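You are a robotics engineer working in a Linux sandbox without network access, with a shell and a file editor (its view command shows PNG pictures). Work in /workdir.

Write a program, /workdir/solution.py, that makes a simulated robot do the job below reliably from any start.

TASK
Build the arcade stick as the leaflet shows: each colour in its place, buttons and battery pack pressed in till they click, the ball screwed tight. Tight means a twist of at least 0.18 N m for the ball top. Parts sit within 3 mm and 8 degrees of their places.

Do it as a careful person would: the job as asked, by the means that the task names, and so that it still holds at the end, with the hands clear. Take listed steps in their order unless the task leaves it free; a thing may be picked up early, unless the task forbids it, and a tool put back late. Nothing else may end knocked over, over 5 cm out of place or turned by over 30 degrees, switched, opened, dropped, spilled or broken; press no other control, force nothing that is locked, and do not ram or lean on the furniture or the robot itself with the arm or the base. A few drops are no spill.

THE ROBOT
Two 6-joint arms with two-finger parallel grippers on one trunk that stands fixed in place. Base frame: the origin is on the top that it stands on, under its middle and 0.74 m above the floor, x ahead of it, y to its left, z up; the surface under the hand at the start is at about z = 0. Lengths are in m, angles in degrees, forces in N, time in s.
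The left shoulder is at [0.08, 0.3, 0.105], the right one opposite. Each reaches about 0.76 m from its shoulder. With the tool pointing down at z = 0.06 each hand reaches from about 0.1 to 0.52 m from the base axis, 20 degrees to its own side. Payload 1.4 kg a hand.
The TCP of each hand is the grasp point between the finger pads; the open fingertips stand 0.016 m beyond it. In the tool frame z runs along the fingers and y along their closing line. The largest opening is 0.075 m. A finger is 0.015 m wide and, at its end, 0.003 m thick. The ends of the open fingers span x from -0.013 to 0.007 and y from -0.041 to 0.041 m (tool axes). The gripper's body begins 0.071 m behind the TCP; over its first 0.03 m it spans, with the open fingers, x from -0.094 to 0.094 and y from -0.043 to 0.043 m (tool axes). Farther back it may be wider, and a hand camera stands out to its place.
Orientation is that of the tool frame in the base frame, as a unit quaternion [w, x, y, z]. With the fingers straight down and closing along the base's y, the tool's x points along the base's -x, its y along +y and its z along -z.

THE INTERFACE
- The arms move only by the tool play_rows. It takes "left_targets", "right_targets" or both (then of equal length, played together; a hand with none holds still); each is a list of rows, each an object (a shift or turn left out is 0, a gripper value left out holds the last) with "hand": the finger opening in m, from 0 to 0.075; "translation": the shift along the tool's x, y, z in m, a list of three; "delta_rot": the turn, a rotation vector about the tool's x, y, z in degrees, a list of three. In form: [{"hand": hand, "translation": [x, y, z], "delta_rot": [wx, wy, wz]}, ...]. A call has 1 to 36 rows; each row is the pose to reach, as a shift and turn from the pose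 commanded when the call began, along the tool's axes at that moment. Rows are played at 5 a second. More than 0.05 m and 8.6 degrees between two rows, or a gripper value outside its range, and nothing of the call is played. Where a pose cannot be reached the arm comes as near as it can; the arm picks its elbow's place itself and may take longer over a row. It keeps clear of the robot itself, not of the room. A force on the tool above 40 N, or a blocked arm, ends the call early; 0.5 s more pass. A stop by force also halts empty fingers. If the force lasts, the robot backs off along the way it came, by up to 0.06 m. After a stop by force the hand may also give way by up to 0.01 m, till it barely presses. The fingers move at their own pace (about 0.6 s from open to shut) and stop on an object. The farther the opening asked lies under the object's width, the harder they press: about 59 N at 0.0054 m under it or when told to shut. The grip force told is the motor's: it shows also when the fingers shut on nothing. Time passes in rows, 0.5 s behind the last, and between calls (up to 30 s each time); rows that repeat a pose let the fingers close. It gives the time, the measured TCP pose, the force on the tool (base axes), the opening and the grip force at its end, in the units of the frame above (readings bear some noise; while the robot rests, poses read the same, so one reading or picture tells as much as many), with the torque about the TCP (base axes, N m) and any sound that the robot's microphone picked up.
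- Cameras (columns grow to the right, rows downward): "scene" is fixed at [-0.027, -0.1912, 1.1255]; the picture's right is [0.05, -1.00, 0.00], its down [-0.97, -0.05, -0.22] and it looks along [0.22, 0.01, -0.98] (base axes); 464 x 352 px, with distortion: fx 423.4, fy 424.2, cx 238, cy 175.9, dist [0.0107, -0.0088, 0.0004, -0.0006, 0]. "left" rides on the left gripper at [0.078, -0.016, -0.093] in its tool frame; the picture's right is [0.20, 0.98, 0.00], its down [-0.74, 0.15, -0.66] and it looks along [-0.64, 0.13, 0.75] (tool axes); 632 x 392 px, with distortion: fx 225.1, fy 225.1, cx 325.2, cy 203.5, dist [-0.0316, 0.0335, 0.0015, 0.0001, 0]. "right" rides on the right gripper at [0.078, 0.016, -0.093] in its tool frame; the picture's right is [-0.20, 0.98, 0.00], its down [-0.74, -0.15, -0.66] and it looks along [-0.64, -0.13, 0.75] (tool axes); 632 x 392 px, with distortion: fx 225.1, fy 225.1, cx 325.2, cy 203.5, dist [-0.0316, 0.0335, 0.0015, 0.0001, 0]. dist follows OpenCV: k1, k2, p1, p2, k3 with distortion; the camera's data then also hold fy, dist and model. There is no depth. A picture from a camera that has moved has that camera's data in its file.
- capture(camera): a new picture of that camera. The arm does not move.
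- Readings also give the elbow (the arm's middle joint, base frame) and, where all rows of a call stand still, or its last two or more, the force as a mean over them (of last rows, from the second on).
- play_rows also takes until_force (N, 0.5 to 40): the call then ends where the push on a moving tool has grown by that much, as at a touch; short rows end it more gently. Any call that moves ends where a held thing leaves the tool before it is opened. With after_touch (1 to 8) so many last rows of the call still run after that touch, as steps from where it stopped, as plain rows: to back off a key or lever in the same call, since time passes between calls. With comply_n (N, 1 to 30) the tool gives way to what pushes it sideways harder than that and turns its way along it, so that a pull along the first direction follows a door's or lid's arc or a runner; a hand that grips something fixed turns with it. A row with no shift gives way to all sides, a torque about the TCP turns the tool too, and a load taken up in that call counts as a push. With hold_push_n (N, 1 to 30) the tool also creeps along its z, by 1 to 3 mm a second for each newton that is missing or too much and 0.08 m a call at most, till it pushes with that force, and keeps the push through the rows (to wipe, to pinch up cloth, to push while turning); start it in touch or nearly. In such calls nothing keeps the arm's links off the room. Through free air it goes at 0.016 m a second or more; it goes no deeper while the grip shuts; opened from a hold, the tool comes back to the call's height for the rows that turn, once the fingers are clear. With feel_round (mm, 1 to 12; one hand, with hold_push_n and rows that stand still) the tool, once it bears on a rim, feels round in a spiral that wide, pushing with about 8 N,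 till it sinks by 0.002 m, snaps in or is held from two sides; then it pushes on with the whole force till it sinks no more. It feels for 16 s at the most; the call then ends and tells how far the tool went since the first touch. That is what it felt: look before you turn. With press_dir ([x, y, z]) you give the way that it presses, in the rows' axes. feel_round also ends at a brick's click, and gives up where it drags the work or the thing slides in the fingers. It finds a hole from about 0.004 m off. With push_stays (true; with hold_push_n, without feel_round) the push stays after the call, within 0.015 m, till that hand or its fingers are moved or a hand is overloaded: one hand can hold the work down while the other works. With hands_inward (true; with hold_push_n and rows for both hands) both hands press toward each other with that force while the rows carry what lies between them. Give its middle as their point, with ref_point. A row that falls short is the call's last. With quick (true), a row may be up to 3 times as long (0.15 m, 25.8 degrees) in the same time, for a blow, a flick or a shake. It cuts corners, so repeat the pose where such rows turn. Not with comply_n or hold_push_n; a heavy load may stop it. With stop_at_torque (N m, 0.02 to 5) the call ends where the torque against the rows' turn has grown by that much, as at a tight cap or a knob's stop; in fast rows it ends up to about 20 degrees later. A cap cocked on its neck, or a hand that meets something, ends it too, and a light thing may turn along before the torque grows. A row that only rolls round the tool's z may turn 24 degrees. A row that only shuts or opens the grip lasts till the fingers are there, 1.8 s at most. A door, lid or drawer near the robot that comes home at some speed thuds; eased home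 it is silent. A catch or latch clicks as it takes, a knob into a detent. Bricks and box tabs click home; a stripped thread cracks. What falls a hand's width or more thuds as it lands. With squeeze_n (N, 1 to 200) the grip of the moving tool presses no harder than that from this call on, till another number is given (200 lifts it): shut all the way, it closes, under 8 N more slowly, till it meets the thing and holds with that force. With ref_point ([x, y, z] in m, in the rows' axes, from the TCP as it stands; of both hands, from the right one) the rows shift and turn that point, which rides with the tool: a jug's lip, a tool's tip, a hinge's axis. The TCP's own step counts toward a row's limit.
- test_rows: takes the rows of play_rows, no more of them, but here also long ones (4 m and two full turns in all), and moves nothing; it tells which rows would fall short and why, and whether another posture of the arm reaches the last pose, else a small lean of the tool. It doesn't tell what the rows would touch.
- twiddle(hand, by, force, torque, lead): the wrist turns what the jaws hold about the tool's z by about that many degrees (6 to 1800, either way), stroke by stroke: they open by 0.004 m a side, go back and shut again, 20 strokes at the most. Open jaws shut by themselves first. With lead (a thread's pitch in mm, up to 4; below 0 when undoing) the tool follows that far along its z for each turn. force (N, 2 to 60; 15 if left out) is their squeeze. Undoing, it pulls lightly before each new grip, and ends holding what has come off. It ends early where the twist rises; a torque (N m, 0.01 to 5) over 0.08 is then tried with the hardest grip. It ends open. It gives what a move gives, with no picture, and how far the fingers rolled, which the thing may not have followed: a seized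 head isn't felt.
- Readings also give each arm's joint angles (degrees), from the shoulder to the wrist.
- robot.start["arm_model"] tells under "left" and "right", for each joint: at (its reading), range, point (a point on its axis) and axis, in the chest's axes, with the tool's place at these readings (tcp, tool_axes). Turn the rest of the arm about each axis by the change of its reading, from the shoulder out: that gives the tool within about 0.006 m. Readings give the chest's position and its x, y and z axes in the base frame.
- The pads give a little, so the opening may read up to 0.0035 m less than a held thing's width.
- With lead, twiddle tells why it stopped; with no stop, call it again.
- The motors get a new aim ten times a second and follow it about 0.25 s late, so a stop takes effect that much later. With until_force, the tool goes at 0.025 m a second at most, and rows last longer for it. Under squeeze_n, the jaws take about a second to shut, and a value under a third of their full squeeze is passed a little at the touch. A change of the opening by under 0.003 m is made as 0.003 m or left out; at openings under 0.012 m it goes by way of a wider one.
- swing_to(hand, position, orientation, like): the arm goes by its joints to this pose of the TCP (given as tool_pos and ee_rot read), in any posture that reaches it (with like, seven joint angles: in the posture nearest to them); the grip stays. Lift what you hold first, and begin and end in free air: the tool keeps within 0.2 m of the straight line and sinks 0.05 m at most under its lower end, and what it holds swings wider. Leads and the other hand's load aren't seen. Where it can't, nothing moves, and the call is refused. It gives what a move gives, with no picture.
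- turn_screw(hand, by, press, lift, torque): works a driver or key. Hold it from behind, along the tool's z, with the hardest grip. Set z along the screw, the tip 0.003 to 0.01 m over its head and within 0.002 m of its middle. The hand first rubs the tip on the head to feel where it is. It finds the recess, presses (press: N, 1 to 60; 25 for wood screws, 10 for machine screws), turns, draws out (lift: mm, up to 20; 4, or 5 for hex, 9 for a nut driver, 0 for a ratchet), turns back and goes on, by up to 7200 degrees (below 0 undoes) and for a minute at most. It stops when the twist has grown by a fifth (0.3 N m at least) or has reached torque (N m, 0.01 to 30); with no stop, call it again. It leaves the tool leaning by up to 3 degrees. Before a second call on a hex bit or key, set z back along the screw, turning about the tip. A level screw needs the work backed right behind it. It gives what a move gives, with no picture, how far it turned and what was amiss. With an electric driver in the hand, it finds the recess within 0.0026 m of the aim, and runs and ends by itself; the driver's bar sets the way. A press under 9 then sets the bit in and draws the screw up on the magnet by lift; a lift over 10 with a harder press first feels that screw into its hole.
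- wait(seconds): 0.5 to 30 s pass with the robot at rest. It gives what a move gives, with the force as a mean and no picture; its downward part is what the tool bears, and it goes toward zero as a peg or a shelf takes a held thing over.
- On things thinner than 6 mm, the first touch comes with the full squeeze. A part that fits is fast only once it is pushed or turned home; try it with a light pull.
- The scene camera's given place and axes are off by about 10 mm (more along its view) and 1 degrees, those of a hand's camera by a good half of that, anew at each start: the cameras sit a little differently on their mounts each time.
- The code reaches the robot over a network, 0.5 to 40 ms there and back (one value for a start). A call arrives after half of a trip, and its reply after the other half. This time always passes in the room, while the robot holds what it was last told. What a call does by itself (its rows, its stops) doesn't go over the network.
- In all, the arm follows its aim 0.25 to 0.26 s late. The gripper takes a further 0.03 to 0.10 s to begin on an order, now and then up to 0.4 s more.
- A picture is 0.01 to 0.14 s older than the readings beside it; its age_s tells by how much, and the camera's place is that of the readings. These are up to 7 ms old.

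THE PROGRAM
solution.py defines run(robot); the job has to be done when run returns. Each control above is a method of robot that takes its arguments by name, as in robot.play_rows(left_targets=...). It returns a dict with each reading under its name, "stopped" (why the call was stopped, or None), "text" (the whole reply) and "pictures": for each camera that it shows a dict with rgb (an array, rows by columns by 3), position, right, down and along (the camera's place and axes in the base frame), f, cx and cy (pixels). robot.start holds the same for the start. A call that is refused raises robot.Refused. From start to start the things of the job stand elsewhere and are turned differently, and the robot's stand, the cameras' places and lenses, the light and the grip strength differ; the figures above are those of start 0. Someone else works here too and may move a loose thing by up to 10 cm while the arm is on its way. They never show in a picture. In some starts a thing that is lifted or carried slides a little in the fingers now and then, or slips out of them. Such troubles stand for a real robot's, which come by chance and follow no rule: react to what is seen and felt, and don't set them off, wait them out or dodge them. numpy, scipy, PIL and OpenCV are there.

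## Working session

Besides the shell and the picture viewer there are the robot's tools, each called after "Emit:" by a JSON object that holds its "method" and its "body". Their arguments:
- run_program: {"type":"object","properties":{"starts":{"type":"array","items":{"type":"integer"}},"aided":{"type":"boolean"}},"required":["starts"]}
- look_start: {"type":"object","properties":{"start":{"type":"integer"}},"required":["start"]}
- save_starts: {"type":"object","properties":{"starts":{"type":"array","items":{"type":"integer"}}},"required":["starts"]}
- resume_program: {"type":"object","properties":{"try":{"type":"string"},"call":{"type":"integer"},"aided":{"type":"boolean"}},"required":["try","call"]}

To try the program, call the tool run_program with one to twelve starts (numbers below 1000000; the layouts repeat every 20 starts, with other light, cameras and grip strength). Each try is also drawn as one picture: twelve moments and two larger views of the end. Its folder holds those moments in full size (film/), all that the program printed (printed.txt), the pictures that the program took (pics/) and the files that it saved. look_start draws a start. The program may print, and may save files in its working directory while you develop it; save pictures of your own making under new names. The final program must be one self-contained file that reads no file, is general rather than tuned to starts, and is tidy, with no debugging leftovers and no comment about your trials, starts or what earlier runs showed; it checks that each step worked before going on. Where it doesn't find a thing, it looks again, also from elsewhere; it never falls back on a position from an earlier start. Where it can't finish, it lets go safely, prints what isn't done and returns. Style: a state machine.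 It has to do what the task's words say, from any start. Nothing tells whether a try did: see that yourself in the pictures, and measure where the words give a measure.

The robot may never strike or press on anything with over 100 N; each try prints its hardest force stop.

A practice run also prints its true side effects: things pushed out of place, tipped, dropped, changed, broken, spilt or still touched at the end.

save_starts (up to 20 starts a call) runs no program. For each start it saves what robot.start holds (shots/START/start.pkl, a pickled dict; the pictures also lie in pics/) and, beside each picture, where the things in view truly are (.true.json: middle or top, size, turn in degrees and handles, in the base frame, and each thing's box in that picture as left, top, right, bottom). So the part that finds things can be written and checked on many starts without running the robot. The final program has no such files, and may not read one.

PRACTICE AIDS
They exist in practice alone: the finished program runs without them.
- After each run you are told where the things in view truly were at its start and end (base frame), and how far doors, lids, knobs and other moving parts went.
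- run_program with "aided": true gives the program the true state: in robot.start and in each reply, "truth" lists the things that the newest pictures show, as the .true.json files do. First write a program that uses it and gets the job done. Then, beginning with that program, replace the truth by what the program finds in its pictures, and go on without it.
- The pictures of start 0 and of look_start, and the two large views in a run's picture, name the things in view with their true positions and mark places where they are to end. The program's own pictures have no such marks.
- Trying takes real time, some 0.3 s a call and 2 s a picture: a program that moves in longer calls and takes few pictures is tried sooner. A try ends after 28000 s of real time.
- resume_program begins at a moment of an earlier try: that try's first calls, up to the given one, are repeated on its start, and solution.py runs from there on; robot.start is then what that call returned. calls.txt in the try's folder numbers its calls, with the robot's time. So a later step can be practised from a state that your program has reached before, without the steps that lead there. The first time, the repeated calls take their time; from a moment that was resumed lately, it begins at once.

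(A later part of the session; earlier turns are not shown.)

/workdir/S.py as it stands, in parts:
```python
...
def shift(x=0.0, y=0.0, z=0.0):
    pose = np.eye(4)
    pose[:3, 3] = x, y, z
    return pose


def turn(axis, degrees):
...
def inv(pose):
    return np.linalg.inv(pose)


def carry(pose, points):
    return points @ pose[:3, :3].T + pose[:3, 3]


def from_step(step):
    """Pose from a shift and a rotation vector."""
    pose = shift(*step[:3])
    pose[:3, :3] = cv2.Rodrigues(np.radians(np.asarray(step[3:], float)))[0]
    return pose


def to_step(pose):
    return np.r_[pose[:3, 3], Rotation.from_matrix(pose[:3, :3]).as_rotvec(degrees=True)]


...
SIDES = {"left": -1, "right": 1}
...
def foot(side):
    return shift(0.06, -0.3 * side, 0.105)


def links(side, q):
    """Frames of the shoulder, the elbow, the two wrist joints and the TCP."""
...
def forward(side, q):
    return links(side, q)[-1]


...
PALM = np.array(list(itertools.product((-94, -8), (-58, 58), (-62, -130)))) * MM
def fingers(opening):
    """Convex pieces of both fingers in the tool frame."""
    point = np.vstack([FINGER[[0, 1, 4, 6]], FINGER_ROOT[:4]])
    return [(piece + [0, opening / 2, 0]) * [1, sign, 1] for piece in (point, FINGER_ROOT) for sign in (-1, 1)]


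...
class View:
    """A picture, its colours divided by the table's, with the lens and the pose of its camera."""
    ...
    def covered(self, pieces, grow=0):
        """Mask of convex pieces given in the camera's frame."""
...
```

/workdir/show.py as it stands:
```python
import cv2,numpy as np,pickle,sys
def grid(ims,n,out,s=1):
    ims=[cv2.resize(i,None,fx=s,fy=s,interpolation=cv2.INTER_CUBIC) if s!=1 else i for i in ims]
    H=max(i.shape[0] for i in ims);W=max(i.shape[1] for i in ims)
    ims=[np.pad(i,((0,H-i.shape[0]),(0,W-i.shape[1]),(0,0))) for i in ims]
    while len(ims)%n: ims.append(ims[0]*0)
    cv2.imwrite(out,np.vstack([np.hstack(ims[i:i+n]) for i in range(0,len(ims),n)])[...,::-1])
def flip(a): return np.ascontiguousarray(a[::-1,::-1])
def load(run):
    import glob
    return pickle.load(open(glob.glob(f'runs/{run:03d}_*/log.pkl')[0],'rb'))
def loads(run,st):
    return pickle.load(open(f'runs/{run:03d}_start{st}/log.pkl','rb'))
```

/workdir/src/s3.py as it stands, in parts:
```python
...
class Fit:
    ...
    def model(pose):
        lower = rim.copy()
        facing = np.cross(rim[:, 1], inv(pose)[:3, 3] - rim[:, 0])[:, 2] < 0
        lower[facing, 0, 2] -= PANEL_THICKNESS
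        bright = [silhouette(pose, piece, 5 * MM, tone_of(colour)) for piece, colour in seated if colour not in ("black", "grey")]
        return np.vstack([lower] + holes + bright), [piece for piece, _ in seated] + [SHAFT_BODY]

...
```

Emit:
{"method": "run_program", "body": {"starts": [100,103,107,109,111,117], "aided": true}}

```text
start 100: the program ran to its end; ended at 159 s after 82 calls; force stops 0; side effects: none; picture: runs/009_start100/film.png
truly, at the start (base frame, m): arcade stick case middle [0.211, -0.311, 0.044], turned -89.0 degrees; dust cover middle [0.346, -0.24, 0.004], turned -60.0 degrees; lever sleeve middle [0.386, -0.121, 0.011], turned -85.0 degrees; red arcade button middle [0.266, -0.523, 0.014], turned -98.0 degrees; yellow arcade button middle [0.173, -0.068, 0.014], turned -67.0 degrees; green arcade button middle [0.268, -0.648, 0.014], turned -116.0 degrees; blue arcade button middle [0.171, -0.125, 0.014], turned -88.0 degrees; orange arcade button middle [0.135, -0.615, 0.014], turned -91.0 degrees; white arcade button middle [0.245, -0.069, 0.014], turned -91.0 degrees; purple arcade button middle [0.257, -0.121, 0.014], turned -98.0 degrees; pink arcade button middle [0.074, -0.482, 0.014], turned -112.0 degrees; small black button middle [0.269, -0.589, 0.014], turned -85.0 degrees; small black button middle [0.319, -0.572, 0.014], turned -72.0 degrees; battery pack middle [0.373, -0.557, 0.016], turned -94.0 degrees; ball top middle [0.385, -0.044, 0.016], turned -97.0 degrees; leaflet middle [0.541, -0.339, 0.133], turned -95.0 degrees
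truly, at the end (base frame, m): arcade stick case middle [0.211, -0.311, 0.044], turned -89.0 degrees; dust cover middle [0.346, -0.24, 0.004], turned -60.0 degrees; lever sleeve middle [0.386, -0.121, 0.011], turned -85.0 degrees; red arcade button middle [0.266, -0.523, 0.014], turned -98.0 degrees; yellow arcade button middle [0.173, -0.068, 0.014], turned -67.0 degrees; green arcade button middle [0.268, -0.648, 0.014], turned -116.0 degrees; blue arcade button middle [0.171, -0.125, 0.014], turned -88.0 degrees; orange arcade button middle [0.135, -0.615, 0.014], turned -91.0 degrees; white arcade button middle [0.245, -0.069, 0.014], turned -91.0 degrees; purple arcade button middle [0.257, -0.121, 0.014], turned -98.0 degrees; pink arcade button middle [0.074, -0.482, 0.014], turned -112.0 degrees; small black button middle [0.269, -0.589, 0.014], turned -85.0 degrees; small black button middle [0.319, -0.572, 0.014], turned -72.0 degrees; battery pack middle [0.373, -0.557, 0.016], turned -94.0 degrees; ball top middle [0.385, -0.044, 0.016], turned -97.0 degrees; folded white t-shirt middle [0.294, 0.12, 0.031], turned -89.0 degrees
right 8 233 26 [ -0.01   2.14  98.19  79.52  89.45 104.69] 186 0.93 [19.07 -3.13  2.99] [0.99 2.36 3.42]
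END calls 82 pics 24 real 119 sim 159.2

start 103: the program ran to its end; ended at 150 s after 87 calls; force stops 0; side effects: none; picture: runs/009_start103/film.png
truly, at the start (base frame, m): arcade stick case middle [0.258, -0.023, 0.044], turned -85.0 degrees; dust cover middle [0.321, 0.182, 0.004], turned -110.0 degrees; lever sleeve middle [0.404, 0.112, 0.011], turned -113.0 degrees; red arcade button middle [0.371, -0.252, 0.014], turned -89.0 degrees; yellow arcade button middle [0.124, 0.21, 0.014], turned -115.0 degrees; green arcade button middle [0.25, -0.266, 0.014], turned -74.0 degrees; blue arcade button middle [0.076, 0.077, 0.014], turned -71.0 degrees; orange arcade button middle [0.141, -0.298, 0.014], turned -71.0 degrees; white arcade button middle [0.217, 0.247, 0.014], turned -110.0 degrees; purple arcade button middle [0.239, 0.181, 0.014], turned -122.0 degrees; pink arcade button middle [0.094, -0.152, 0.014], turned -96.0 degrees; small black button middle [0.307, -0.25, 0.014], turned -68.0 degrees; small black button middle [0.324, -0.332, 0.014], turned -55.0 degrees; battery pack middle [0.466, -0.236, 0.016], turned -75.0 degrees; ball top middle [0.392, 0.252, 0.016], turned -99.0 degrees; folded white t-shirt middle [0.294, 0.42, 0.031], turned -89.0 degrees
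truly, at the end (base frame, m): arcade stick case middle [0.258, -0.023, 0.044], turned -85.0 degrees; dust cover middle [0.321, 0.182, 0.004], turned -110.0 degrees; lever sleeve middle [0.404, 0.112, 0.011], turned -113.0 degrees; red arcade button middle [0.371, -0.252, 0.014], turned -89.0 degrees; yellow arcade button middle [0.124, 0.21, 0.014], turned -115.0 degrees; green arcade button middle [0.25, -0.266, 0.014], turned -74.0 degrees; blue arcade button middle [0.076, 0.077, 0.014], turned -71.0 degrees; orange arcade button middle [0.141, -0.298, 0.014], turned -71.0 degrees; white arcade button middle [0.217, 0.247, 0.014], turned -110.0 degrees; purple arcade button middle [0.239, 0.181, 0.014], turned -122.0 degrees; pink arcade button middle [0.094, -0.152, 0.014], turned -96.0 degrees; small black button middle [0.307, -0.25, 0.014], turned -68.0 degrees; small black button middle [0.324, -0.332, 0.014], turned -55.0 degrees; battery pack middle [0.466, -0.236, 0.016], turned -75.0 degrees; ball top middle [0.392, 0.252, 0.016], turned -99.0 degrees; folded white t-shirt middle [0.294, 0.42, 0.031], turned -89.0 degrees
right 8 144 17 [75.27 33.94 55.51 84.6  89.24  0.28] 136 0.96 [ 3.74 -1.8  -0.57] [ 0.61 -0.32 -0.94]
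END calls 87 pics 27 real 109 sim 149.7

start 107: the program ran to its end; ended at 127 s after 71 calls; force stops 0; side effects: none; picture: runs/009_start107/film.png
truly, at the start (base frame, m): arcade stick case middle [0.263, -0.231, 0.044], turned -79.0 degrees; dust cover middle [0.29, -0.013, 0.004], turned -100.0 degrees; lever sleeve middle [0.353, -0.037, 0.011], turned -84.0 degrees; red arcade button middle [0.269, -0.443, 0.014], turned -81.0 degrees; yellow arcade button middle [0.072, -0.078, 0.014], turned -71.0 degrees; green arcade button middle [0.247, -0.542, 0.014], turned -99.0 degrees; blue arcade button middle [0.112, -0.014, 0.014], turned -93.0 degrees; orange arcade button middle [0.129, -0.482, 0.014], turned -80.0 degrees; white arcade button middle [0.237, 0.056, 0.014], turned -115.0 degrees; purple arcade button middle [0.227, -0.019, 0.014], turned -111.0 degrees; pink arcade button middle [0.212, -0.472, 0.014], turned -78.0 degrees; small black button middle [0.347, -0.449, 0.014], turned -101.0 degrees; small black button middle [0.305, -0.518, 0.014], turned -83.0 degrees; battery pack middle [0.409, -0.454, 0.016], turned -85.0 degrees; ball top middle [0.403, 0.003, 0.016], turned -76.0 degrees; folded white t-shirt middle [0.294, 0.22, 0.031], turned -89.0 degrees
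truly, at the end (base frame, m): arcade stick case middle [0.263, -0.231, 0.044], turned -79.0 degrees; dust cover middle [0.29, -0.013, 0.004], turned -100.0 degrees; lever sleeve middle [0.353, -0.037, 0.011], turned -84.0 degrees; red arcade button middle [0.269, -0.443, 0.014], turned -81.0 degrees; yellow arcade button middle [0.072, -0.078, 0.014], turned -71.0 degrees; green arcade button middle [0.247, -0.542, 0.014], turned -99.0 degrees; blue arcade button middle [0.112, -0.014, 0.014], turned -93.0 degrees; orange arcade button middle [0.129, -0.482, 0.014], turned -80.0 degrees; white arcade button middle [0.237, 0.056, 0.014], turned -115.0 degrees; purple arcade button middle [0.227, -0.019, 0.014], turned -111.0 degrees; small black button middle [0.347, -0.449, 0.014], turned -101.0 degrees; small black button middle [0.305, -0.518, 0.014], turned -83.0 degrees; battery pack middle [0.409, -0.454, 0.016], turned -85.0 degrees; ball top middle [0.403, 0.003, 0.016], turned -76.0 degrees; folded white t-shirt middle [0.294, 0.22, 0.031], turned -89.0 degrees; folded yellow t-shirt middle [0.286, 0.212, 0.01], turned -91.0 degrees
right 8 202 42 [ 60.19  33.92  55.66  84.6   90.26 -34.61] 0 0.0 [ 21.58 -31.15  15.  ] [0. 0. 9.]
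END calls 71 pics 22 real 100 sim 126.8

start 109: the program ran to its end; ended at 153 s after 82 calls; force stops 0; side effects: none; picture: runs/009_start109/film.png
truly, at the start (base frame, m): arcade stick case middle [0.21, -0.226, 0.044], turned -91.0 degrees; dust cover middle [0.409, -0.043, 0.004], turned -69.0 degrees; lever sleeve middle [0.352, -0.067, 0.011], turned -104.0 degrees; red arcade button middle [0.246, -0.445, 0.014], turned -68.0 degrees; yellow arcade button middle [0.174, 0.046, 0.014], turned -92.0 degrees; green arcade button middle [0.27, -0.542, 0.014], turned -93.0 degrees; blue arcade button middle [0.136, -0.012, 0.014], turned -87.0 degrees; white arcade button middle [0.245, 0.038, 0.014], turned -99.0 degrees; purple arcade button middle [0.214, -0.031, 0.014], turned -83.0 degrees; small black button middle [0.319, -0.434, 0.014], turned -88.0 degrees; small black button middle [0.354, -0.482, 0.014], turned -71.0 degrees; battery pack middle [0.371, -0.391, 0.016], turned -91.0 degrees; ball top middle [0.467, -0.002, 0.016], turned -86.0 degrees; leaflet middle [0.539, -0.301, 0.133], turned -95.0 degrees; folded white t-shirt middle [0.294, 0.22, 0.031], turned -89.0 degrees; folded yellow t-shirt middle [0.286, 0.212, 0.01], turned -91.0 degrees
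truly, at the end (base frame, m): arcade stick case middle [0.21, -0.226, 0.044], turned -91.0 degrees; dust cover middle [0.409, -0.043, 0.004], turned -69.0 degrees; lever sleeve middle [0.352, -0.067, 0.011], turned -104.0 degrees; red arcade button middle [0.246, -0.445, 0.014], turned -68.0 degrees; yellow arcade button middle [0.174, 0.046, 0.014], turned -92.0 degrees; green arcade button middle [0.27, -0.542, 0.014], turned -93.0 degrees; blue arcade button middle [0.136, -0.012, 0.014], turned -87.0 degrees; orange arcade button middle [0.163, -0.498, 0.014], turned -101.0 degrees; white arcade button middle [0.245, 0.038, 0.014], turned -99.0 degrees; purple arcade button middle [0.214, -0.031, 0.014], turned -83.0 degrees; small black button middle [0.319, -0.434, 0.014], turned -88.0 degrees; small black button middle [0.354, -0.482, 0.014], turned -71.0 degrees; battery pack middle [0.371, -0.391, 0.016], turned -91.0 degrees; ball top middle [0.467, -0.002, 0.016], turned -86.0 degrees; folded white t-shirt middle [0.294, 0.22, 0.031], turned -89.0 degrees; folded yellow t-shirt middle [0.286, 0.212, 0.01], turned -91.0 degrees
   [82 play_rows] stops so far: 2
END calls 82 pics 23 real 112 sim 152.6

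start 111: the program ran to its end; ended at 169 s after 89 calls; force stops 0; side effects: none; picture: runs/009_start111/film.png
truly, at the start (base frame, m): arcade stick case middle [0.256, -0.024, 0.044], turned -79.0 degrees; dust cover middle [0.336, 0.194, 0.004], turned -85.0 degrees; lever sleeve middle [0.368, 0.258, 0.011], turned -101.0 degrees; red arcade button middle [0.243, -0.233, 0.014], turned -101.0 degrees; yellow arcade button middle [0.182, 0.238, 0.014], turned -111.0 degrees; green arcade button middle [0.265, -0.302, 0.014], turned -68.0 degrees; blue arcade button middle [0.204, 0.182, 0.014], turned -86.0 degrees; orange arcade button middle [0.156, -0.331, 0.014], turned -72.0 degrees; white arcade button middle [0.262, 0.263, 0.014], turned -79.0 degrees; purple arcade button middle [0.263, 0.189, 0.014], turned -85.0 degrees; pink arcade button middle [0.101, -0.126, 0.014], turned -113.0 degrees; small black button middle [0.301, -0.227, 0.014], turned -58.0 degrees; small black button middle [0.32, -0.314, 0.014], turned -92.0 degrees; battery pack middle [0.385, -0.285, 0.016], turned -73.0 degrees; ball top middle [0.417, 0.198, 0.016], turned -115.0 degrees; folded white t-shirt middle [0.294, 0.42, 0.031], turned -89.0 degrees
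truly, at the end (base frame, m): arcade stick case middle [0.256, -0.024, 0.044], turned -79.0 degrees; dust cover middle [0.336, 0.194, 0.004], turned -85.0 degrees; lever sleeve middle [0.368, 0.258, 0.011], turned -101.0 degrees; red arcade button middle [0.243, -0.233, 0.014], turned -101.0 degrees; yellow arcade button middle [0.182, 0.238, 0.014], turned -111.0 degrees; green arcade button middle [0.265, -0.302, 0.014], turned -68.0 degrees; blue arcade button middle [0.204, 0.182, 0.014], turned -86.0 degrees; orange arcade button middle [0.156, -0.331, 0.014], turned -72.0 degrees; white arcade button middle [0.262, 0.263, 0.014], turned -79.0 degrees; purple arcade button middle [0.263, 0.189, 0.014], turned -85.0 degrees; pink arcade button middle [0.101, -0.126, 0.014], turned -113.0 degrees; small black button middle [0.301, -0.227, 0.014], turned -58.0 degrees; small black button middle [0.32, -0.314, 0.014], turned -92.0 degrees; battery pack middle [0.385, -0.285, 0.016], turned -73.0 degrees; ball top middle [0.417, 0.198, 0.016], turned -115.0 degrees; folded white t-shirt middle [0.294, 0.42, 0.031], turned -89.0 degrees
right 8 138 17 [-14.88   2.    98.15  79.61  91.03  69.93] 0 0.0 [114.9  -14.92  15.  ] [-0.  0.  9.]
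END calls 89 pics 27 real 129 sim 168.9

start 117: the program ran to its end; ended at 138 s after 81 calls; force stops 0; side effects: none; picture: runs/009_start117/film.png
truly, at the start (base frame, m): arcade stick case middle [0.227, -0.229, 0.044], turned -92.0 degrees; dust cover middle [0.34, -0.024, 0.004], turned -83.0 degrees; lever sleeve middle [0.32, 0.065, 0.011], turned -97.0 degrees; red arcade button middle [0.25, -0.43, 0.014], turned -110.0 degrees; yellow arcade button middle [0.115, -0.041, 0.014], turned -85.0 degrees; green arcade button middle [0.257, -0.528, 0.014], turned -102.0 degrees; blue arcade button middle [0.178, -0.019, 0.014], turned -116.0 degrees; orange arcade button middle [0.124, -0.44, 0.014], turned -86.0 degrees; white arcade button middle [0.262, 0.041, 0.014], turned -85.0 degrees; purple arcade button middle [0.26, -0.024, 0.014], turned -107.0 degrees; pink arcade button middle [0.181, -0.434, 0.014], turned -92.0 degrees; small black button middle [0.378, -0.326, 0.014], turned -124.0 degrees; small black button middle [0.419, -0.499, 0.014], turned -117.0 degrees; battery pack middle [0.494, -0.435, 0.016], turned -59.0 degrees; ball top middle [0.382, -0.108, 0.016], turned -100.0 degrees; folded white t-shirt middle [0.294, 0.22, 0.031], turned -89.0 degrees
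truly, at the end (base frame, m): arcade stick case middle [0.227, -0.229, 0.044], turned -92.0 degrees; dust cover middle [0.34, -0.024, 0.004], turned -83.0 degrees; lever sleeve middle [0.32, 0.065, 0.011], turned -97.0 degrees; red arcade button middle [0.25, -0.43, 0.014], turned -110.0 degrees; yellow arcade button middle [0.115, -0.041, 0.014], turned -85.0 degrees; green arcade button middle [0.257, -0.528, 0.014], turned -102.0 degrees; blue arcade button middle [0.178, -0.019, 0.014], turned -116.0 degrees; orange arcade button middle [0.124, -0.44, 0.014], turned -86.0 degrees; white arcade button middle [0.262, 0.041, 0.014], turned -85.0 degrees; purple arcade button middle [0.26, -0.024, 0.014], turned -107.0 degrees; pink arcade button middle [0.181, -0.434, 0.014], turned -92.0 degrees; small black button middle [0.378, -0.326, 0.014], turned -124.0 degrees; small black button middle [0.419, -0.499, 0.014], turned -117.0 degrees; battery pack middle [0.494, -0.435, 0.016], turned -59.0 degrees; ball top middle [0.382, -0.108, 0.016], turned -100.0 degrees; folded white t-shirt middle [0.294, 0.22, 0.031], turned -89.0 degrees
right 8 208 22 [ 59.9   19.98  76.33  83.77  89.43 104.67] 186 0.97 [-6.55 -9.48  0.45] [-1.06 -0.55  0.19]
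END calls 81 pics 25 real 101 sim 138.3
```

```bash
cd /workdir && grep -h -E "mount|INT|\[[0-9]+ |no vant" runs/009_*/out.txt | grep -v "stops so far: [0-9]*$" | cut -c1-260 | head -40
cat > dl.py <<'E'
from S import *
from show import *
import glob
np.set_printoptions(suppress=True,linewidth=220,precision=2)
def mm(x): return np.asarray(x)*([1e3,1e3,1e3,1,1,1] if len(x)==6 else 1e3)
class Run:
    def __init__(s,run,st):
        s.dir=f'runs/{run:03d}_start{st}'; s.L=pickle.load(open(s.dir+'/log.pkl','rb')); s.st=st
        s.caps=[e for e in s.L if e['call']=='capture']; s.files=sorted(f for f in glob.glob(s.dir+'/pics/*.png') if not f.split('/')[-1].startswith('000'))
        s.looks=[e for e in s.L if e['call']=='look']; s.truth={}
        for e in s.caps:
            for t in e['r'].get('truth') or []: s.truth[(t['name'],)+((tuple(np.round(t['centre'][:2],2)),) if 'small' in t['name'] else ())]=t
    def pic(s,index):
        e=s.caps[index-1]; p=dict(e['r']['pictures'][e['kw']['camera']]); p['rgb']=cv2.imread(s.files[index-1])[...,::-1].copy(); return p
    def view(s,e,mount=None):
        v=View(s.pic(e['index'])); v.pose=e['pose'].copy(); m=e['mount'] if mount is None else mount
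        v.hidden=v.covered([carry(inv(m),p) for p in fingers(e['opening'])+[PALM]],2); return v
def runs(run): return [Run(run,int(d.split('start')[-1])) for d in sorted(glob.glob(f'runs/{run:03d}_start*'))]
def img(v): return (v.rgb*v.wood).clip(0,255).astype('u1')
E
cat > t.py <<'E'
from dl import *
from scipy.optimize import least_squares
D=[]
for r in runs(9):
    c=r.truth[('arcade stick case',)]; case=shift(*c['centre'][:2],.048)@turn('z',c['yaw']); F={e['index']:e['fit'] for e in r.L if e['call']=='casefit'}
    for h in SIDES:
        S=[(e['q'],case@inv(F[e['index']]['pose'])@inv(e['mount']),F[e['index']],e['aim']) for e in r.looks if e['h']==h and e['index'] in F and F[e['index']]['hits']>150 and F[e['index']]['share']>.8]
        if not S: continue
        sd=SIDES[h]
        def res(x,full=False):
            out=np.array([to_step(inv(T)@shift(*case[:3,3])@turn('z',x[9])@inv(shift(*case[:3,3]))@forward(sd,q+x[:6])@from_step(np.r_[0,0,0,x[6:9]])) for q,T,_,_ in S])*[1e3,1e3,1e3,1,1,1]
            return out if full else np.r_[(out/[1,1,1,.25,.25,.25]).ravel(),x[:6]/3,x[6:9]/.4,x[9]/.3]
        s=least_squares(res,np.zeros(10)); o=res(s.x,1)
        print(r.st,h,len(S),s.x,'rms',np.sqrt((o**2).mean(0)),'raw',np.sqrt((res(np.zeros(10),1)**2).mean(0)))
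        D.append((r.st,h,S,case))
pickle.dump(D,open('cal.pkl','wb'))
E
python t.py
```

```text
left mount 1.0 [ 2.09  1.45 -0.   -0.22 -0.11 -0.35]
right mount 0.956 [-0.11  1.81 -9.81 -0.2  -0.17 -0.08]
INT no clear way
INT no clear way
INT no clear way
left mount 0.972 [  4.25   2.66 -13.09   0.06  -0.06  -0.5 ]
right mount 1.0 [-1.91  4.46  2.19  0.03  0.19  0.03]
left mount 1.0 [ 6.08 -6.05 -0.01 -0.2  -0.15  0.04]
right mount 0.988 [-0.06  0.76  8.94 -0.29  0.2   0.21]
INT no clear way
INT no clear way
INT no clear way
INT no clear way
INT no clear way
left mount 0.996 [  0.45   0.49 -10.46  -0.22   0.03   0.3 ]
right mount 0.952 [-0.67 -5.12  6.27  0.04  0.13 -0.24]
INT no clear way
INT no clear way
   [66 play_rows] the right forearm leant on something, up to 8 N
   [69 play_rows] the right forearm leant on something, up to 6 N
   [75 play_rows] the right forearm leant on something, up to 19 N / stops so far: 1 / stopped in row 12 (right hand): the arm was blocked; the commanded pose is now the measured one
INT stopped in row 12 (right hand): the arm was blocked; the commanded pose is now the measured one
   [78 play_rows] the right forearm leant on something, up to 17 N / stops so far: 2 / stopped in row 4 (right hand): the arm was blocked; the commanded pose is now the measured one
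INT stopped in row 4 (right hand): the arm was blocked; the commanded pose is now the measured one
left mount 1.0 [ 3.06  0.48 -2.81 -0.25 -0.06 -0.09]
right mount 0.972 [ 1.84 -2.67  4.47 -0.21  0.26  0.02]
left mount 0.984 [ 1.08  3.11 -2.67  0.2  -0.48 -0.13]
right mount 0.976 [-1.03  0.44  0.57 -0.07  0.25 -0.36]
INT no clear way
INT no clear way
100 left 4 [ 2.76 -2.05  3.2  -5.93  0.11  2.9  -0.24 -0.07 -0.07  1.04] rms [1.25 1.84 1.34 0.11 0.1  0.15] raw [18.25 20.37  1.33  4.35  2.22  1.3 ]
100 right 7 [ 0.85  1.32 -1.36  2.28 -1.08 -1.7   0.48 -0.34  0.33 -0.69] rms [5.54 3.51 1.95 0.4  0.33 0.17] raw [8.22 4.01 2.92 1.87 1.71 1.5 ]
103 left 5 [ 1.23 -0.16 -0.01 -0.6   1.81  2.12 -0.27  0.03  0.02  0.31] rms [1.05 0.69 1.73 0.29 0.1  0.18] raw [2.85 3.53 2.34 1.35 1.58 1.21]
103 right 4 [ 1.02 -0.82  0.15 -0.83 -0.24  1.8   0.47  0.15 -0.19 -1.25] rms [1.41 1.8  1.65 0.12 0.37 0.08] raw [6.58 6.08 2.67 1.35 1.14 1.83]
107 left 2 [-2.11  0.37  0.61  3.08 -1.65  3.07 -0.11 -0.55  0.34 -0.39] rms [0.89 1.6  1.21 0.06 0.11 0.11] raw [ 6.55 18.47  6.01  2.61  3.28  4.46]
107 right 4 [ 0.51  1.37 -1.51  1.87  0.37 -1.89  0.6  -0.2   0.83 -0.15] rms [3.12 2.59 1.11 0.2  0.18 0.21] raw [2.97 4.17 1.65 1.69 0.96 1.36]
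109 left 4 [ 0.45  0.05  0.17 -0.19 -0.14 -2.1  -0.33 -0.28  0.14 -0.24] rms [1.3  0.39 1.04 0.15 0.07 0.22] raw [3.   2.93 1.58 0.41 0.39 2.96]
109 right 5 [-1.29 -0.96 -0.31 -0.16 -0.38  4.44  0.44 -0.26 -0.14  0.19] rms [3.17 2.11 1.08 0.16 0.26 0.2 ] raw [4.18 4.33 4.47 1.28 1.13 5.39]
111 left 6 [-0.99  2.01 -2.76  4.15  2.76 -2.91 -0.23 -0.03  0.26 -0.54] rms [2.06 1.85 2.35 0.33 0.12 0.14] raw [12.04 11.29  2.44  3.84  2.65  2.81]
111 right 5 [-1.97  1.2  -1.21  3.16 -1.06 -2.15  0.6  -0.23  0.08  0.85] rms [1.42 1.52 1.08 0.4  0.22 0.14] raw [ 4.64 11.48  2.29  2.57  2.22  0.93]
117 left 5 [ 2.43 -1.56  1.36 -3.72  1.39  0.15 -0.1   0.14  0.27  1.13] rms [1.95 0.93 1.27 0.26 0.19 0.16] raw [11.4  14.79  5.34  3.17  2.82  1.4 ]
117 right 6 [ 0.15  0.21 -0.66  0.86  0.33 -0.98  0.32 -0.44 -0.11  0.09] rms [2.45 0.73 0.94 0.15 0.2  0.15] raw [2.27 1.66 2.42 0.52 0.58 1.35]
```

```bash
cd /workdir && cat > t.py <<'E'
from dl import *
r=Run(9,109)
for e in r.L:
    if e['call']=='follow' and e['n']>58: print(e['n'],e['q0'],e['goal'],e['q'],links(1,e['q'])[3][:3,3],links(1,e['q'])[1][:3,3])
out=[]
for r in runs(9):
    h=[e for e in r.L if e['call']=='room'][0]['h']; out.append(np.repeat((flip(h)*1000).clip(0,255).astype('u1')[...,None],3,2))
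grid(out,3,'v/a.png',1.6)
from scipy.optimize import least_squares
D=pickle.load(open('cal.pkl','rb'))
def trial(name,model,sig):
    R=[];X=[]
    for st,h,S,case in D:
        if len(S)<4: continue
        sd=SIDES[h]
        def res(x,full=False):
            out=np.array([to_step(inv(T)@model(sd,q,x[9:],x[:6],aim)@from_step(np.r_[0,0,0,x[6:9]])) for q,T,_,aim in S])*[1e3,1e3,1e3,1,1,1]
            return out if full else np.r_[(out/[1,1,1,.25,.25,.25]).ravel(),x[:6]/3,x[6:9]/.4,x[9:]/sig]
        s=least_squares(res,np.zeros(9+len(sig))); R.append(res(s.x,1)); X.append(s.x)
    X=np.array(X); print(name,np.sqrt((np.vstack(R)**2).mean(0)),'\n  mean',X.mean(0),'\n  sd  ',X.std(0))
def about(sd,T): return foot(sd)@T@inv(foot(sd))
trial('base xyz',lambda sd,q,x,o,a:shift(*x[:3]*1e-3)@forward(sd,q+o),np.array([5,5,5.]))
trial('base tilt',lambda sd,q,x,o,a:about(sd,from_step([0,0,0,x[0],x[1],0]))@forward(sd,q+o),np.array([1,1.]))
trial('tool xyz',lambda sd,q,x,o,a:forward(sd,q+o)@shift(*x[:3]*1e-3),np.array([5,5,5.]))
trial('scale',lambda sd,q,x,o,a:forward(sd,q+o+x*(q-[0,10,85,80,90,0])/100),np.ones(6)*2)
trial('backlash',lambda sd,q,x,o,a:forward(sd,q+o-x*np.sign(a-q)),np.ones(6)*.5)
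E
python t.py
```

```text
60 [  0.33 -15.68 113.53  82.13  89.84 -69.88] [30.    1.79 98.25 79.96 90.   35.  ] [30.12  1.74 98.44 79.73 90.06 34.71] [ 0.3  -0.16  0.31] [ 0.08 -0.29  0.37]
63 [30.12  1.74 98.44 79.73 90.06 34.71] [-30.   -15.59 113.44  82.15  90.   105.  ] [-29.8  -16.31 114.02  82.56  89.79 105.43] [ 0.23 -0.4   0.31] [ 0.01 -0.27  0.36]
66 [-29.8  -16.31 114.02  82.56  89.79 105.43] [-45.    19.87  76.61  83.52  90.    35.  ] [-44.6   18.76  77.52  85.29  90.59  35.27] [ 0.31 -0.55  0.31] [ 0.13 -0.37  0.35]
69 [-44.6   18.76  77.52  85.29  90.59  35.27] [ -60.    -15.59  113.44   82.15   90.   -105.  ] [ -60.12  -15.43  113.13   82.53   89.97 -105.05] [ 0.16 -0.47  0.31] [ 0.03 -0.26  0.36]
72 [ -60.12  -15.43  113.13   82.53   89.97 -105.05] [-30.    19.87  76.61  83.52  90.     0.  ] [-29.96  19.98  76.44  84.07  89.54   0.06] [ 0.37 -0.48  0.31] [ 0.16 -0.36  0.35]
76 [-29.96  19.98  76.44  84.07  89.54   0.06] [-75.     1.79  98.25  79.96  90.   -70.  ] [-57.53   2.56  97.46  80.08  90.5  -46.98] [ 0.21 -0.54  0.31] [ 0.08 -0.33  0.37]
79 [-57.53   2.56  97.46  80.08  90.5  -46.98] [-75.     1.79  98.25  79.96  90.   -70.  ] [-59.1    1.32  98.58  80.47  90.15 -51.99] [ 0.2  -0.54  0.31] [ 0.07 -0.32  0.37]
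81 [-59.1    1.32  98.58  80.47  90.15 -51.99] [  0. -10. 108.  80.  90.   0.] [  0.39 -10.23 108.14  80.26  89.44   0.4 ] [ 0.29 -0.3   0.32] [ 0.03 -0.3   0.36]
82 [  0.39 -10.23 108.14  80.26  89.44   0.4 ] [  0. -45. 108.  77.  90.   0.] [ -0.22 -45.12 107.88  76.85  90.77  -0.01] [ 0.13 -0.3   0.4 ] [-0.11 -0.3   0.29]
base xyz [1.02 0.72 1.16 0.25 0.21 0.17] 
  mean [ 0.12 -0.28 -0.19  0.37  0.35 -0.07  0.15 -0.15  0.03 -0.09 -0.81 -1.09] 
  sd   [0.66 0.69 0.75 2.4  1.14 2.26 0.36 0.2  0.08 9.65 3.54 2.63]
base tilt [3.06 2.26 1.28 0.2  0.17 0.17] 
  mean [ 0.31  0.36 -0.15  0.01 -0.02  0.13  0.14 -0.07  0.17  0.02 -0.7 ] 
  sd   [1.29 1.27 1.69 2.88 1.23 2.72 0.34 0.14 0.3  0.18 0.54]
tool xyz [2.47 2.03 1.47 0.26 0.22 0.16] 
  mean [ 0.53 -0.08  0.04 -0.08  0.41  0.28  0.16 -0.14  0.   -1.39 -0.43 -0.66] 
  sd   [1.47 1.24 1.1  2.22 1.16 2.69 0.37 0.19 0.05 1.5  1.   5.  ]
scale [2.15 1.92 1.35 0.26 0.23 0.29] 
  mean [ 0.62 -0.11 -0.05  0.04  0.4   0.44  0.15 -0.14  0.01 -0.64 -0.41 -0.65 -0.14 -0.02 -0.1 ] 
  sd   [1.49 1.41 1.65 2.85 1.15 2.76 0.37 0.19 0.32 1.46 1.54 1.29 0.89 0.13 0.24]
backlash [2.19 1.94 1.39 0.28 0.25 0.22] 
  mean [ 0.51  0.01 -0.18  0.07  0.43  0.32  0.16 -0.1   0.08  0.17  0.08  0.06  0.11 -0.06  0.07] 
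  sd   [1.5  1.46 1.73 2.84 1.11 2.89 0.38 0.2  0.27 0.25 0.24 0.2  0.15 0.18 0.15]
```

View /workdir/v/a.png

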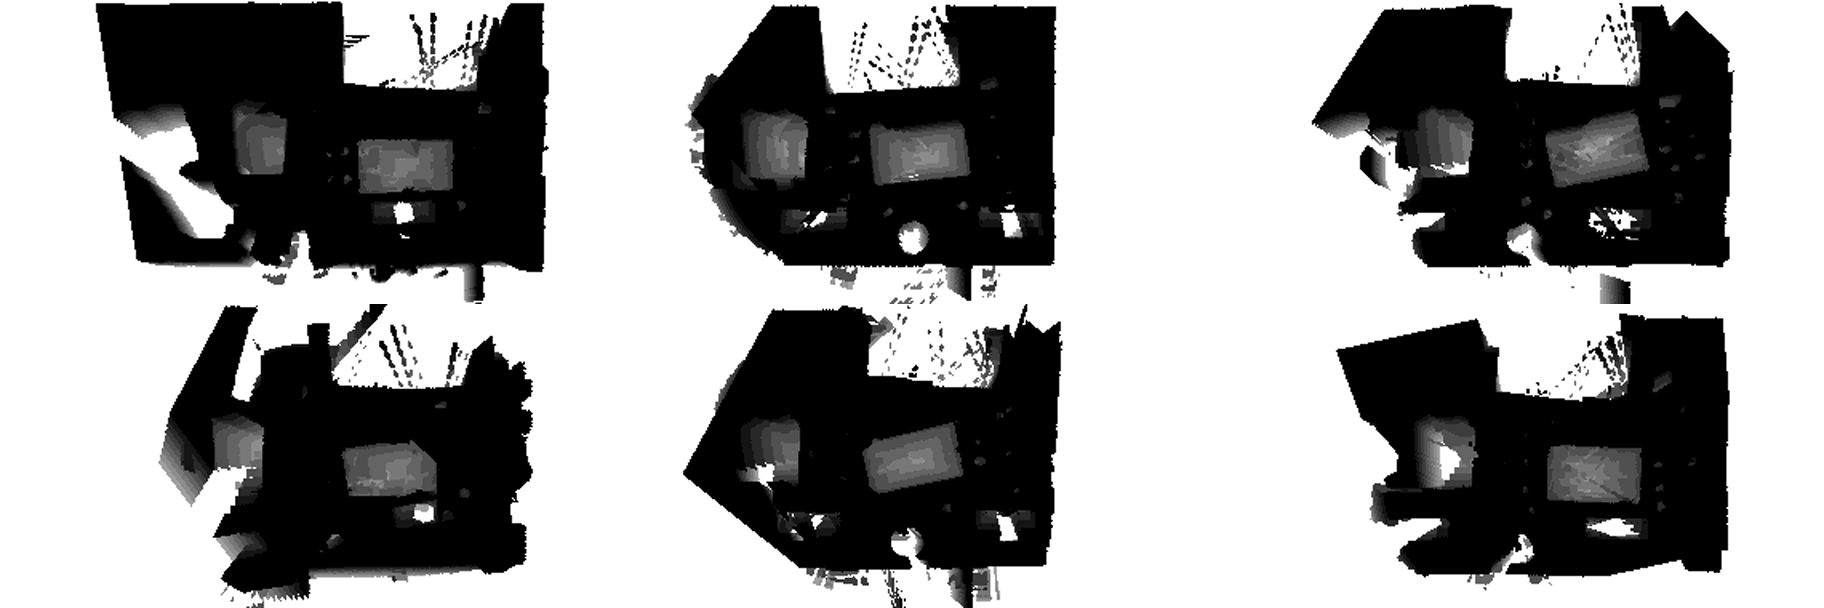

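```bash
cd /workdir && cat > t.py <<'E'
from dl import *
np.set_printoptions(precision=4)
for i in (0,3,7,9,11,17):
    d=pickle.load(open(f'shots/{i}/start.pkl','rb')); print(i,d['chest position'],np.array(d['chest axes']).ravel(),[d['arm_model'][h]['joints'][0]['point'] if 'joints' in d['arm_model'][h] else list(d['arm_model'][h]) for h in SIDES])
np.set_printoptions(precision=2)
from scipy.optimize import least_squares
D=pickle.load(open('cal.pkl','rb'))
for st,h,S,case in D:
    if len(S)<4: continue
    sd=SIDES[h]
    def res(x,full=False):
        out=np.array([to_step(inv(T)@shift(*x[9:]*1e-3)@forward(sd,q+x[:6])@from_step(np.r_[0,0,0,x[6:9]])) for q,T,_,aim in S])*[1e3,1e3,1e3,1,1,1]
        return out if full else np.r_[(out/[1,1,1,.25,.25,.25]).ravel(),x[:6]/3,x[6:9]/.4,x[9:]/15]
    s=least_squares(res,np.zeros(12)); print(st,h,s.x)
r=Run(9,103); v=r.pic(1)['rgb']; r2=Run(9,111)
grid([cv2.imread(f'runs/009_start109/film/'+sorted(__import__('os').listdir('runs/009_start109/film'))[k])[...,::-1] for k in (8,9,10)],3,'v/a.png',1.4)
E
python t.py; ls runs/009_start109/film
```

```text
0 [0.0, 0.0001, 0.105] [1. 0. 0. 0. 1. 0. 0. 0. 1.] [['at', 'range', 'point', 'axis', 'slides', 'tcp', 'tool_axes'], ['at', 'range', 'point', 'axis', 'slides', 'tcp', 'tool_axes']]
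3 [-0.0001, 0.0, 0.105] [1. 0. 0. 0. 1. 0. 0. 0. 1.] [['at', 'range', 'point', 'axis', 'slides', 'tcp', 'tool_axes'], ['at', 'range', 'point', 'axis', 'slides', 'tcp', 'tool_axes']]
7 [-0.0, -0.0001, 0.1049] [1. 0. 0. 0. 1. 0. 0. 0. 1.] [['at', 'range', 'point', 'axis', 'slides', 'tcp', 'tool_axes'], ['at', 'range', 'point', 'axis', 'slides', 'tcp', 'tool_axes']]
9 [0.0, 0.0001, 0.105] [1. 0. 0. 0. 1. 0. 0. 0. 1.] [['at', 'range', 'point', 'axis', 'slides', 'tcp', 'tool_axes'], ['at', 'range', 'point', 'axis', 'slides', 'tcp', 'tool_axes']]
11 [-0.0, -0.0, 0.1052] [1. 0. 0. 0. 1. 0. 0. 0. 1.] [['at', 'range', 'point', 'axis', 'slides', 'tcp', 'tool_axes'], ['at', 'range', 'point', 'axis', 'slides', 'tcp', 'tool_axes']]
17 [0.0, 0.0001, 0.1052] [1. 0. 0. 0. 1. 0. 0. 0. 1.] [['at', 'range', 'point', 'axis', 'slides', 'tcp', 'tool_axes'], ['at', 'range', 'point', 'axis', 'slides', 'tcp', 'tool_axes']]
100 left [  0.19   0.79  -2.07  -3.54  -0.17   1.39  -0.23  -0.06  -0.08 -24.84   1.01  -3.29]
100 right [-0.64 -0.5   1.15  1.65 -1.09 -2.1   0.5  -0.35 -0.05 11.31  2.2   3.45]
103 left [ 0.68 -0.02  0.06 -0.83  1.8   1.91 -0.26  0.03  0.04 -3.6  -1.04  1.16]
103 right [ -0.61  -0.03  -0.4   -1.22  -0.17   1.23   0.39   0.2   -0.01 -11.06   2.11   1.11]
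107 right [-0.51 -0.71  1.03  1.48  0.41 -1.76  0.6  -0.24 -0.08 10.17  5.15  2.41]
109 left [ 1.1  -0.74  0.5   0.27 -0.1  -1.72 -0.34 -0.28  0.12  6.3  -1.61 -3.97]
109 right [-0.4  -0.03 -0.57 -0.85 -0.44  4.9   0.46 -0.25  0.09 -5.72 -3.31  2.03]
111 left [ 0.28  0.06 -0.19  3.86  2.78 -2.32 -0.23 -0.15  0.12 11.75 -5.02  0.12]
111 right [-0.65  0.74 -2.57  5.05 -1.05 -1.58  0.57 -0.27 -0.01  8.79 -1.54 -8.36]
117 left [  0.28  -1.83  -2.08  -0.05   1.28  -1.16  -0.1    0.13  -0.02 -14.82 -10.94 -16.44]
117 right [ 0.31 -0.35 -0.56  1.36  0.41 -0.99  0.3  -0.46 -0.04  3.8   0.64 -1.84]
00_0s.png
01_11s.png
02_17s.png
03_29s.png
04_45s.png
05_56s.png
06_76s.png
07_89s.png
08_106s.png
09_119s.png
10_141s.png
11_153s.png
```

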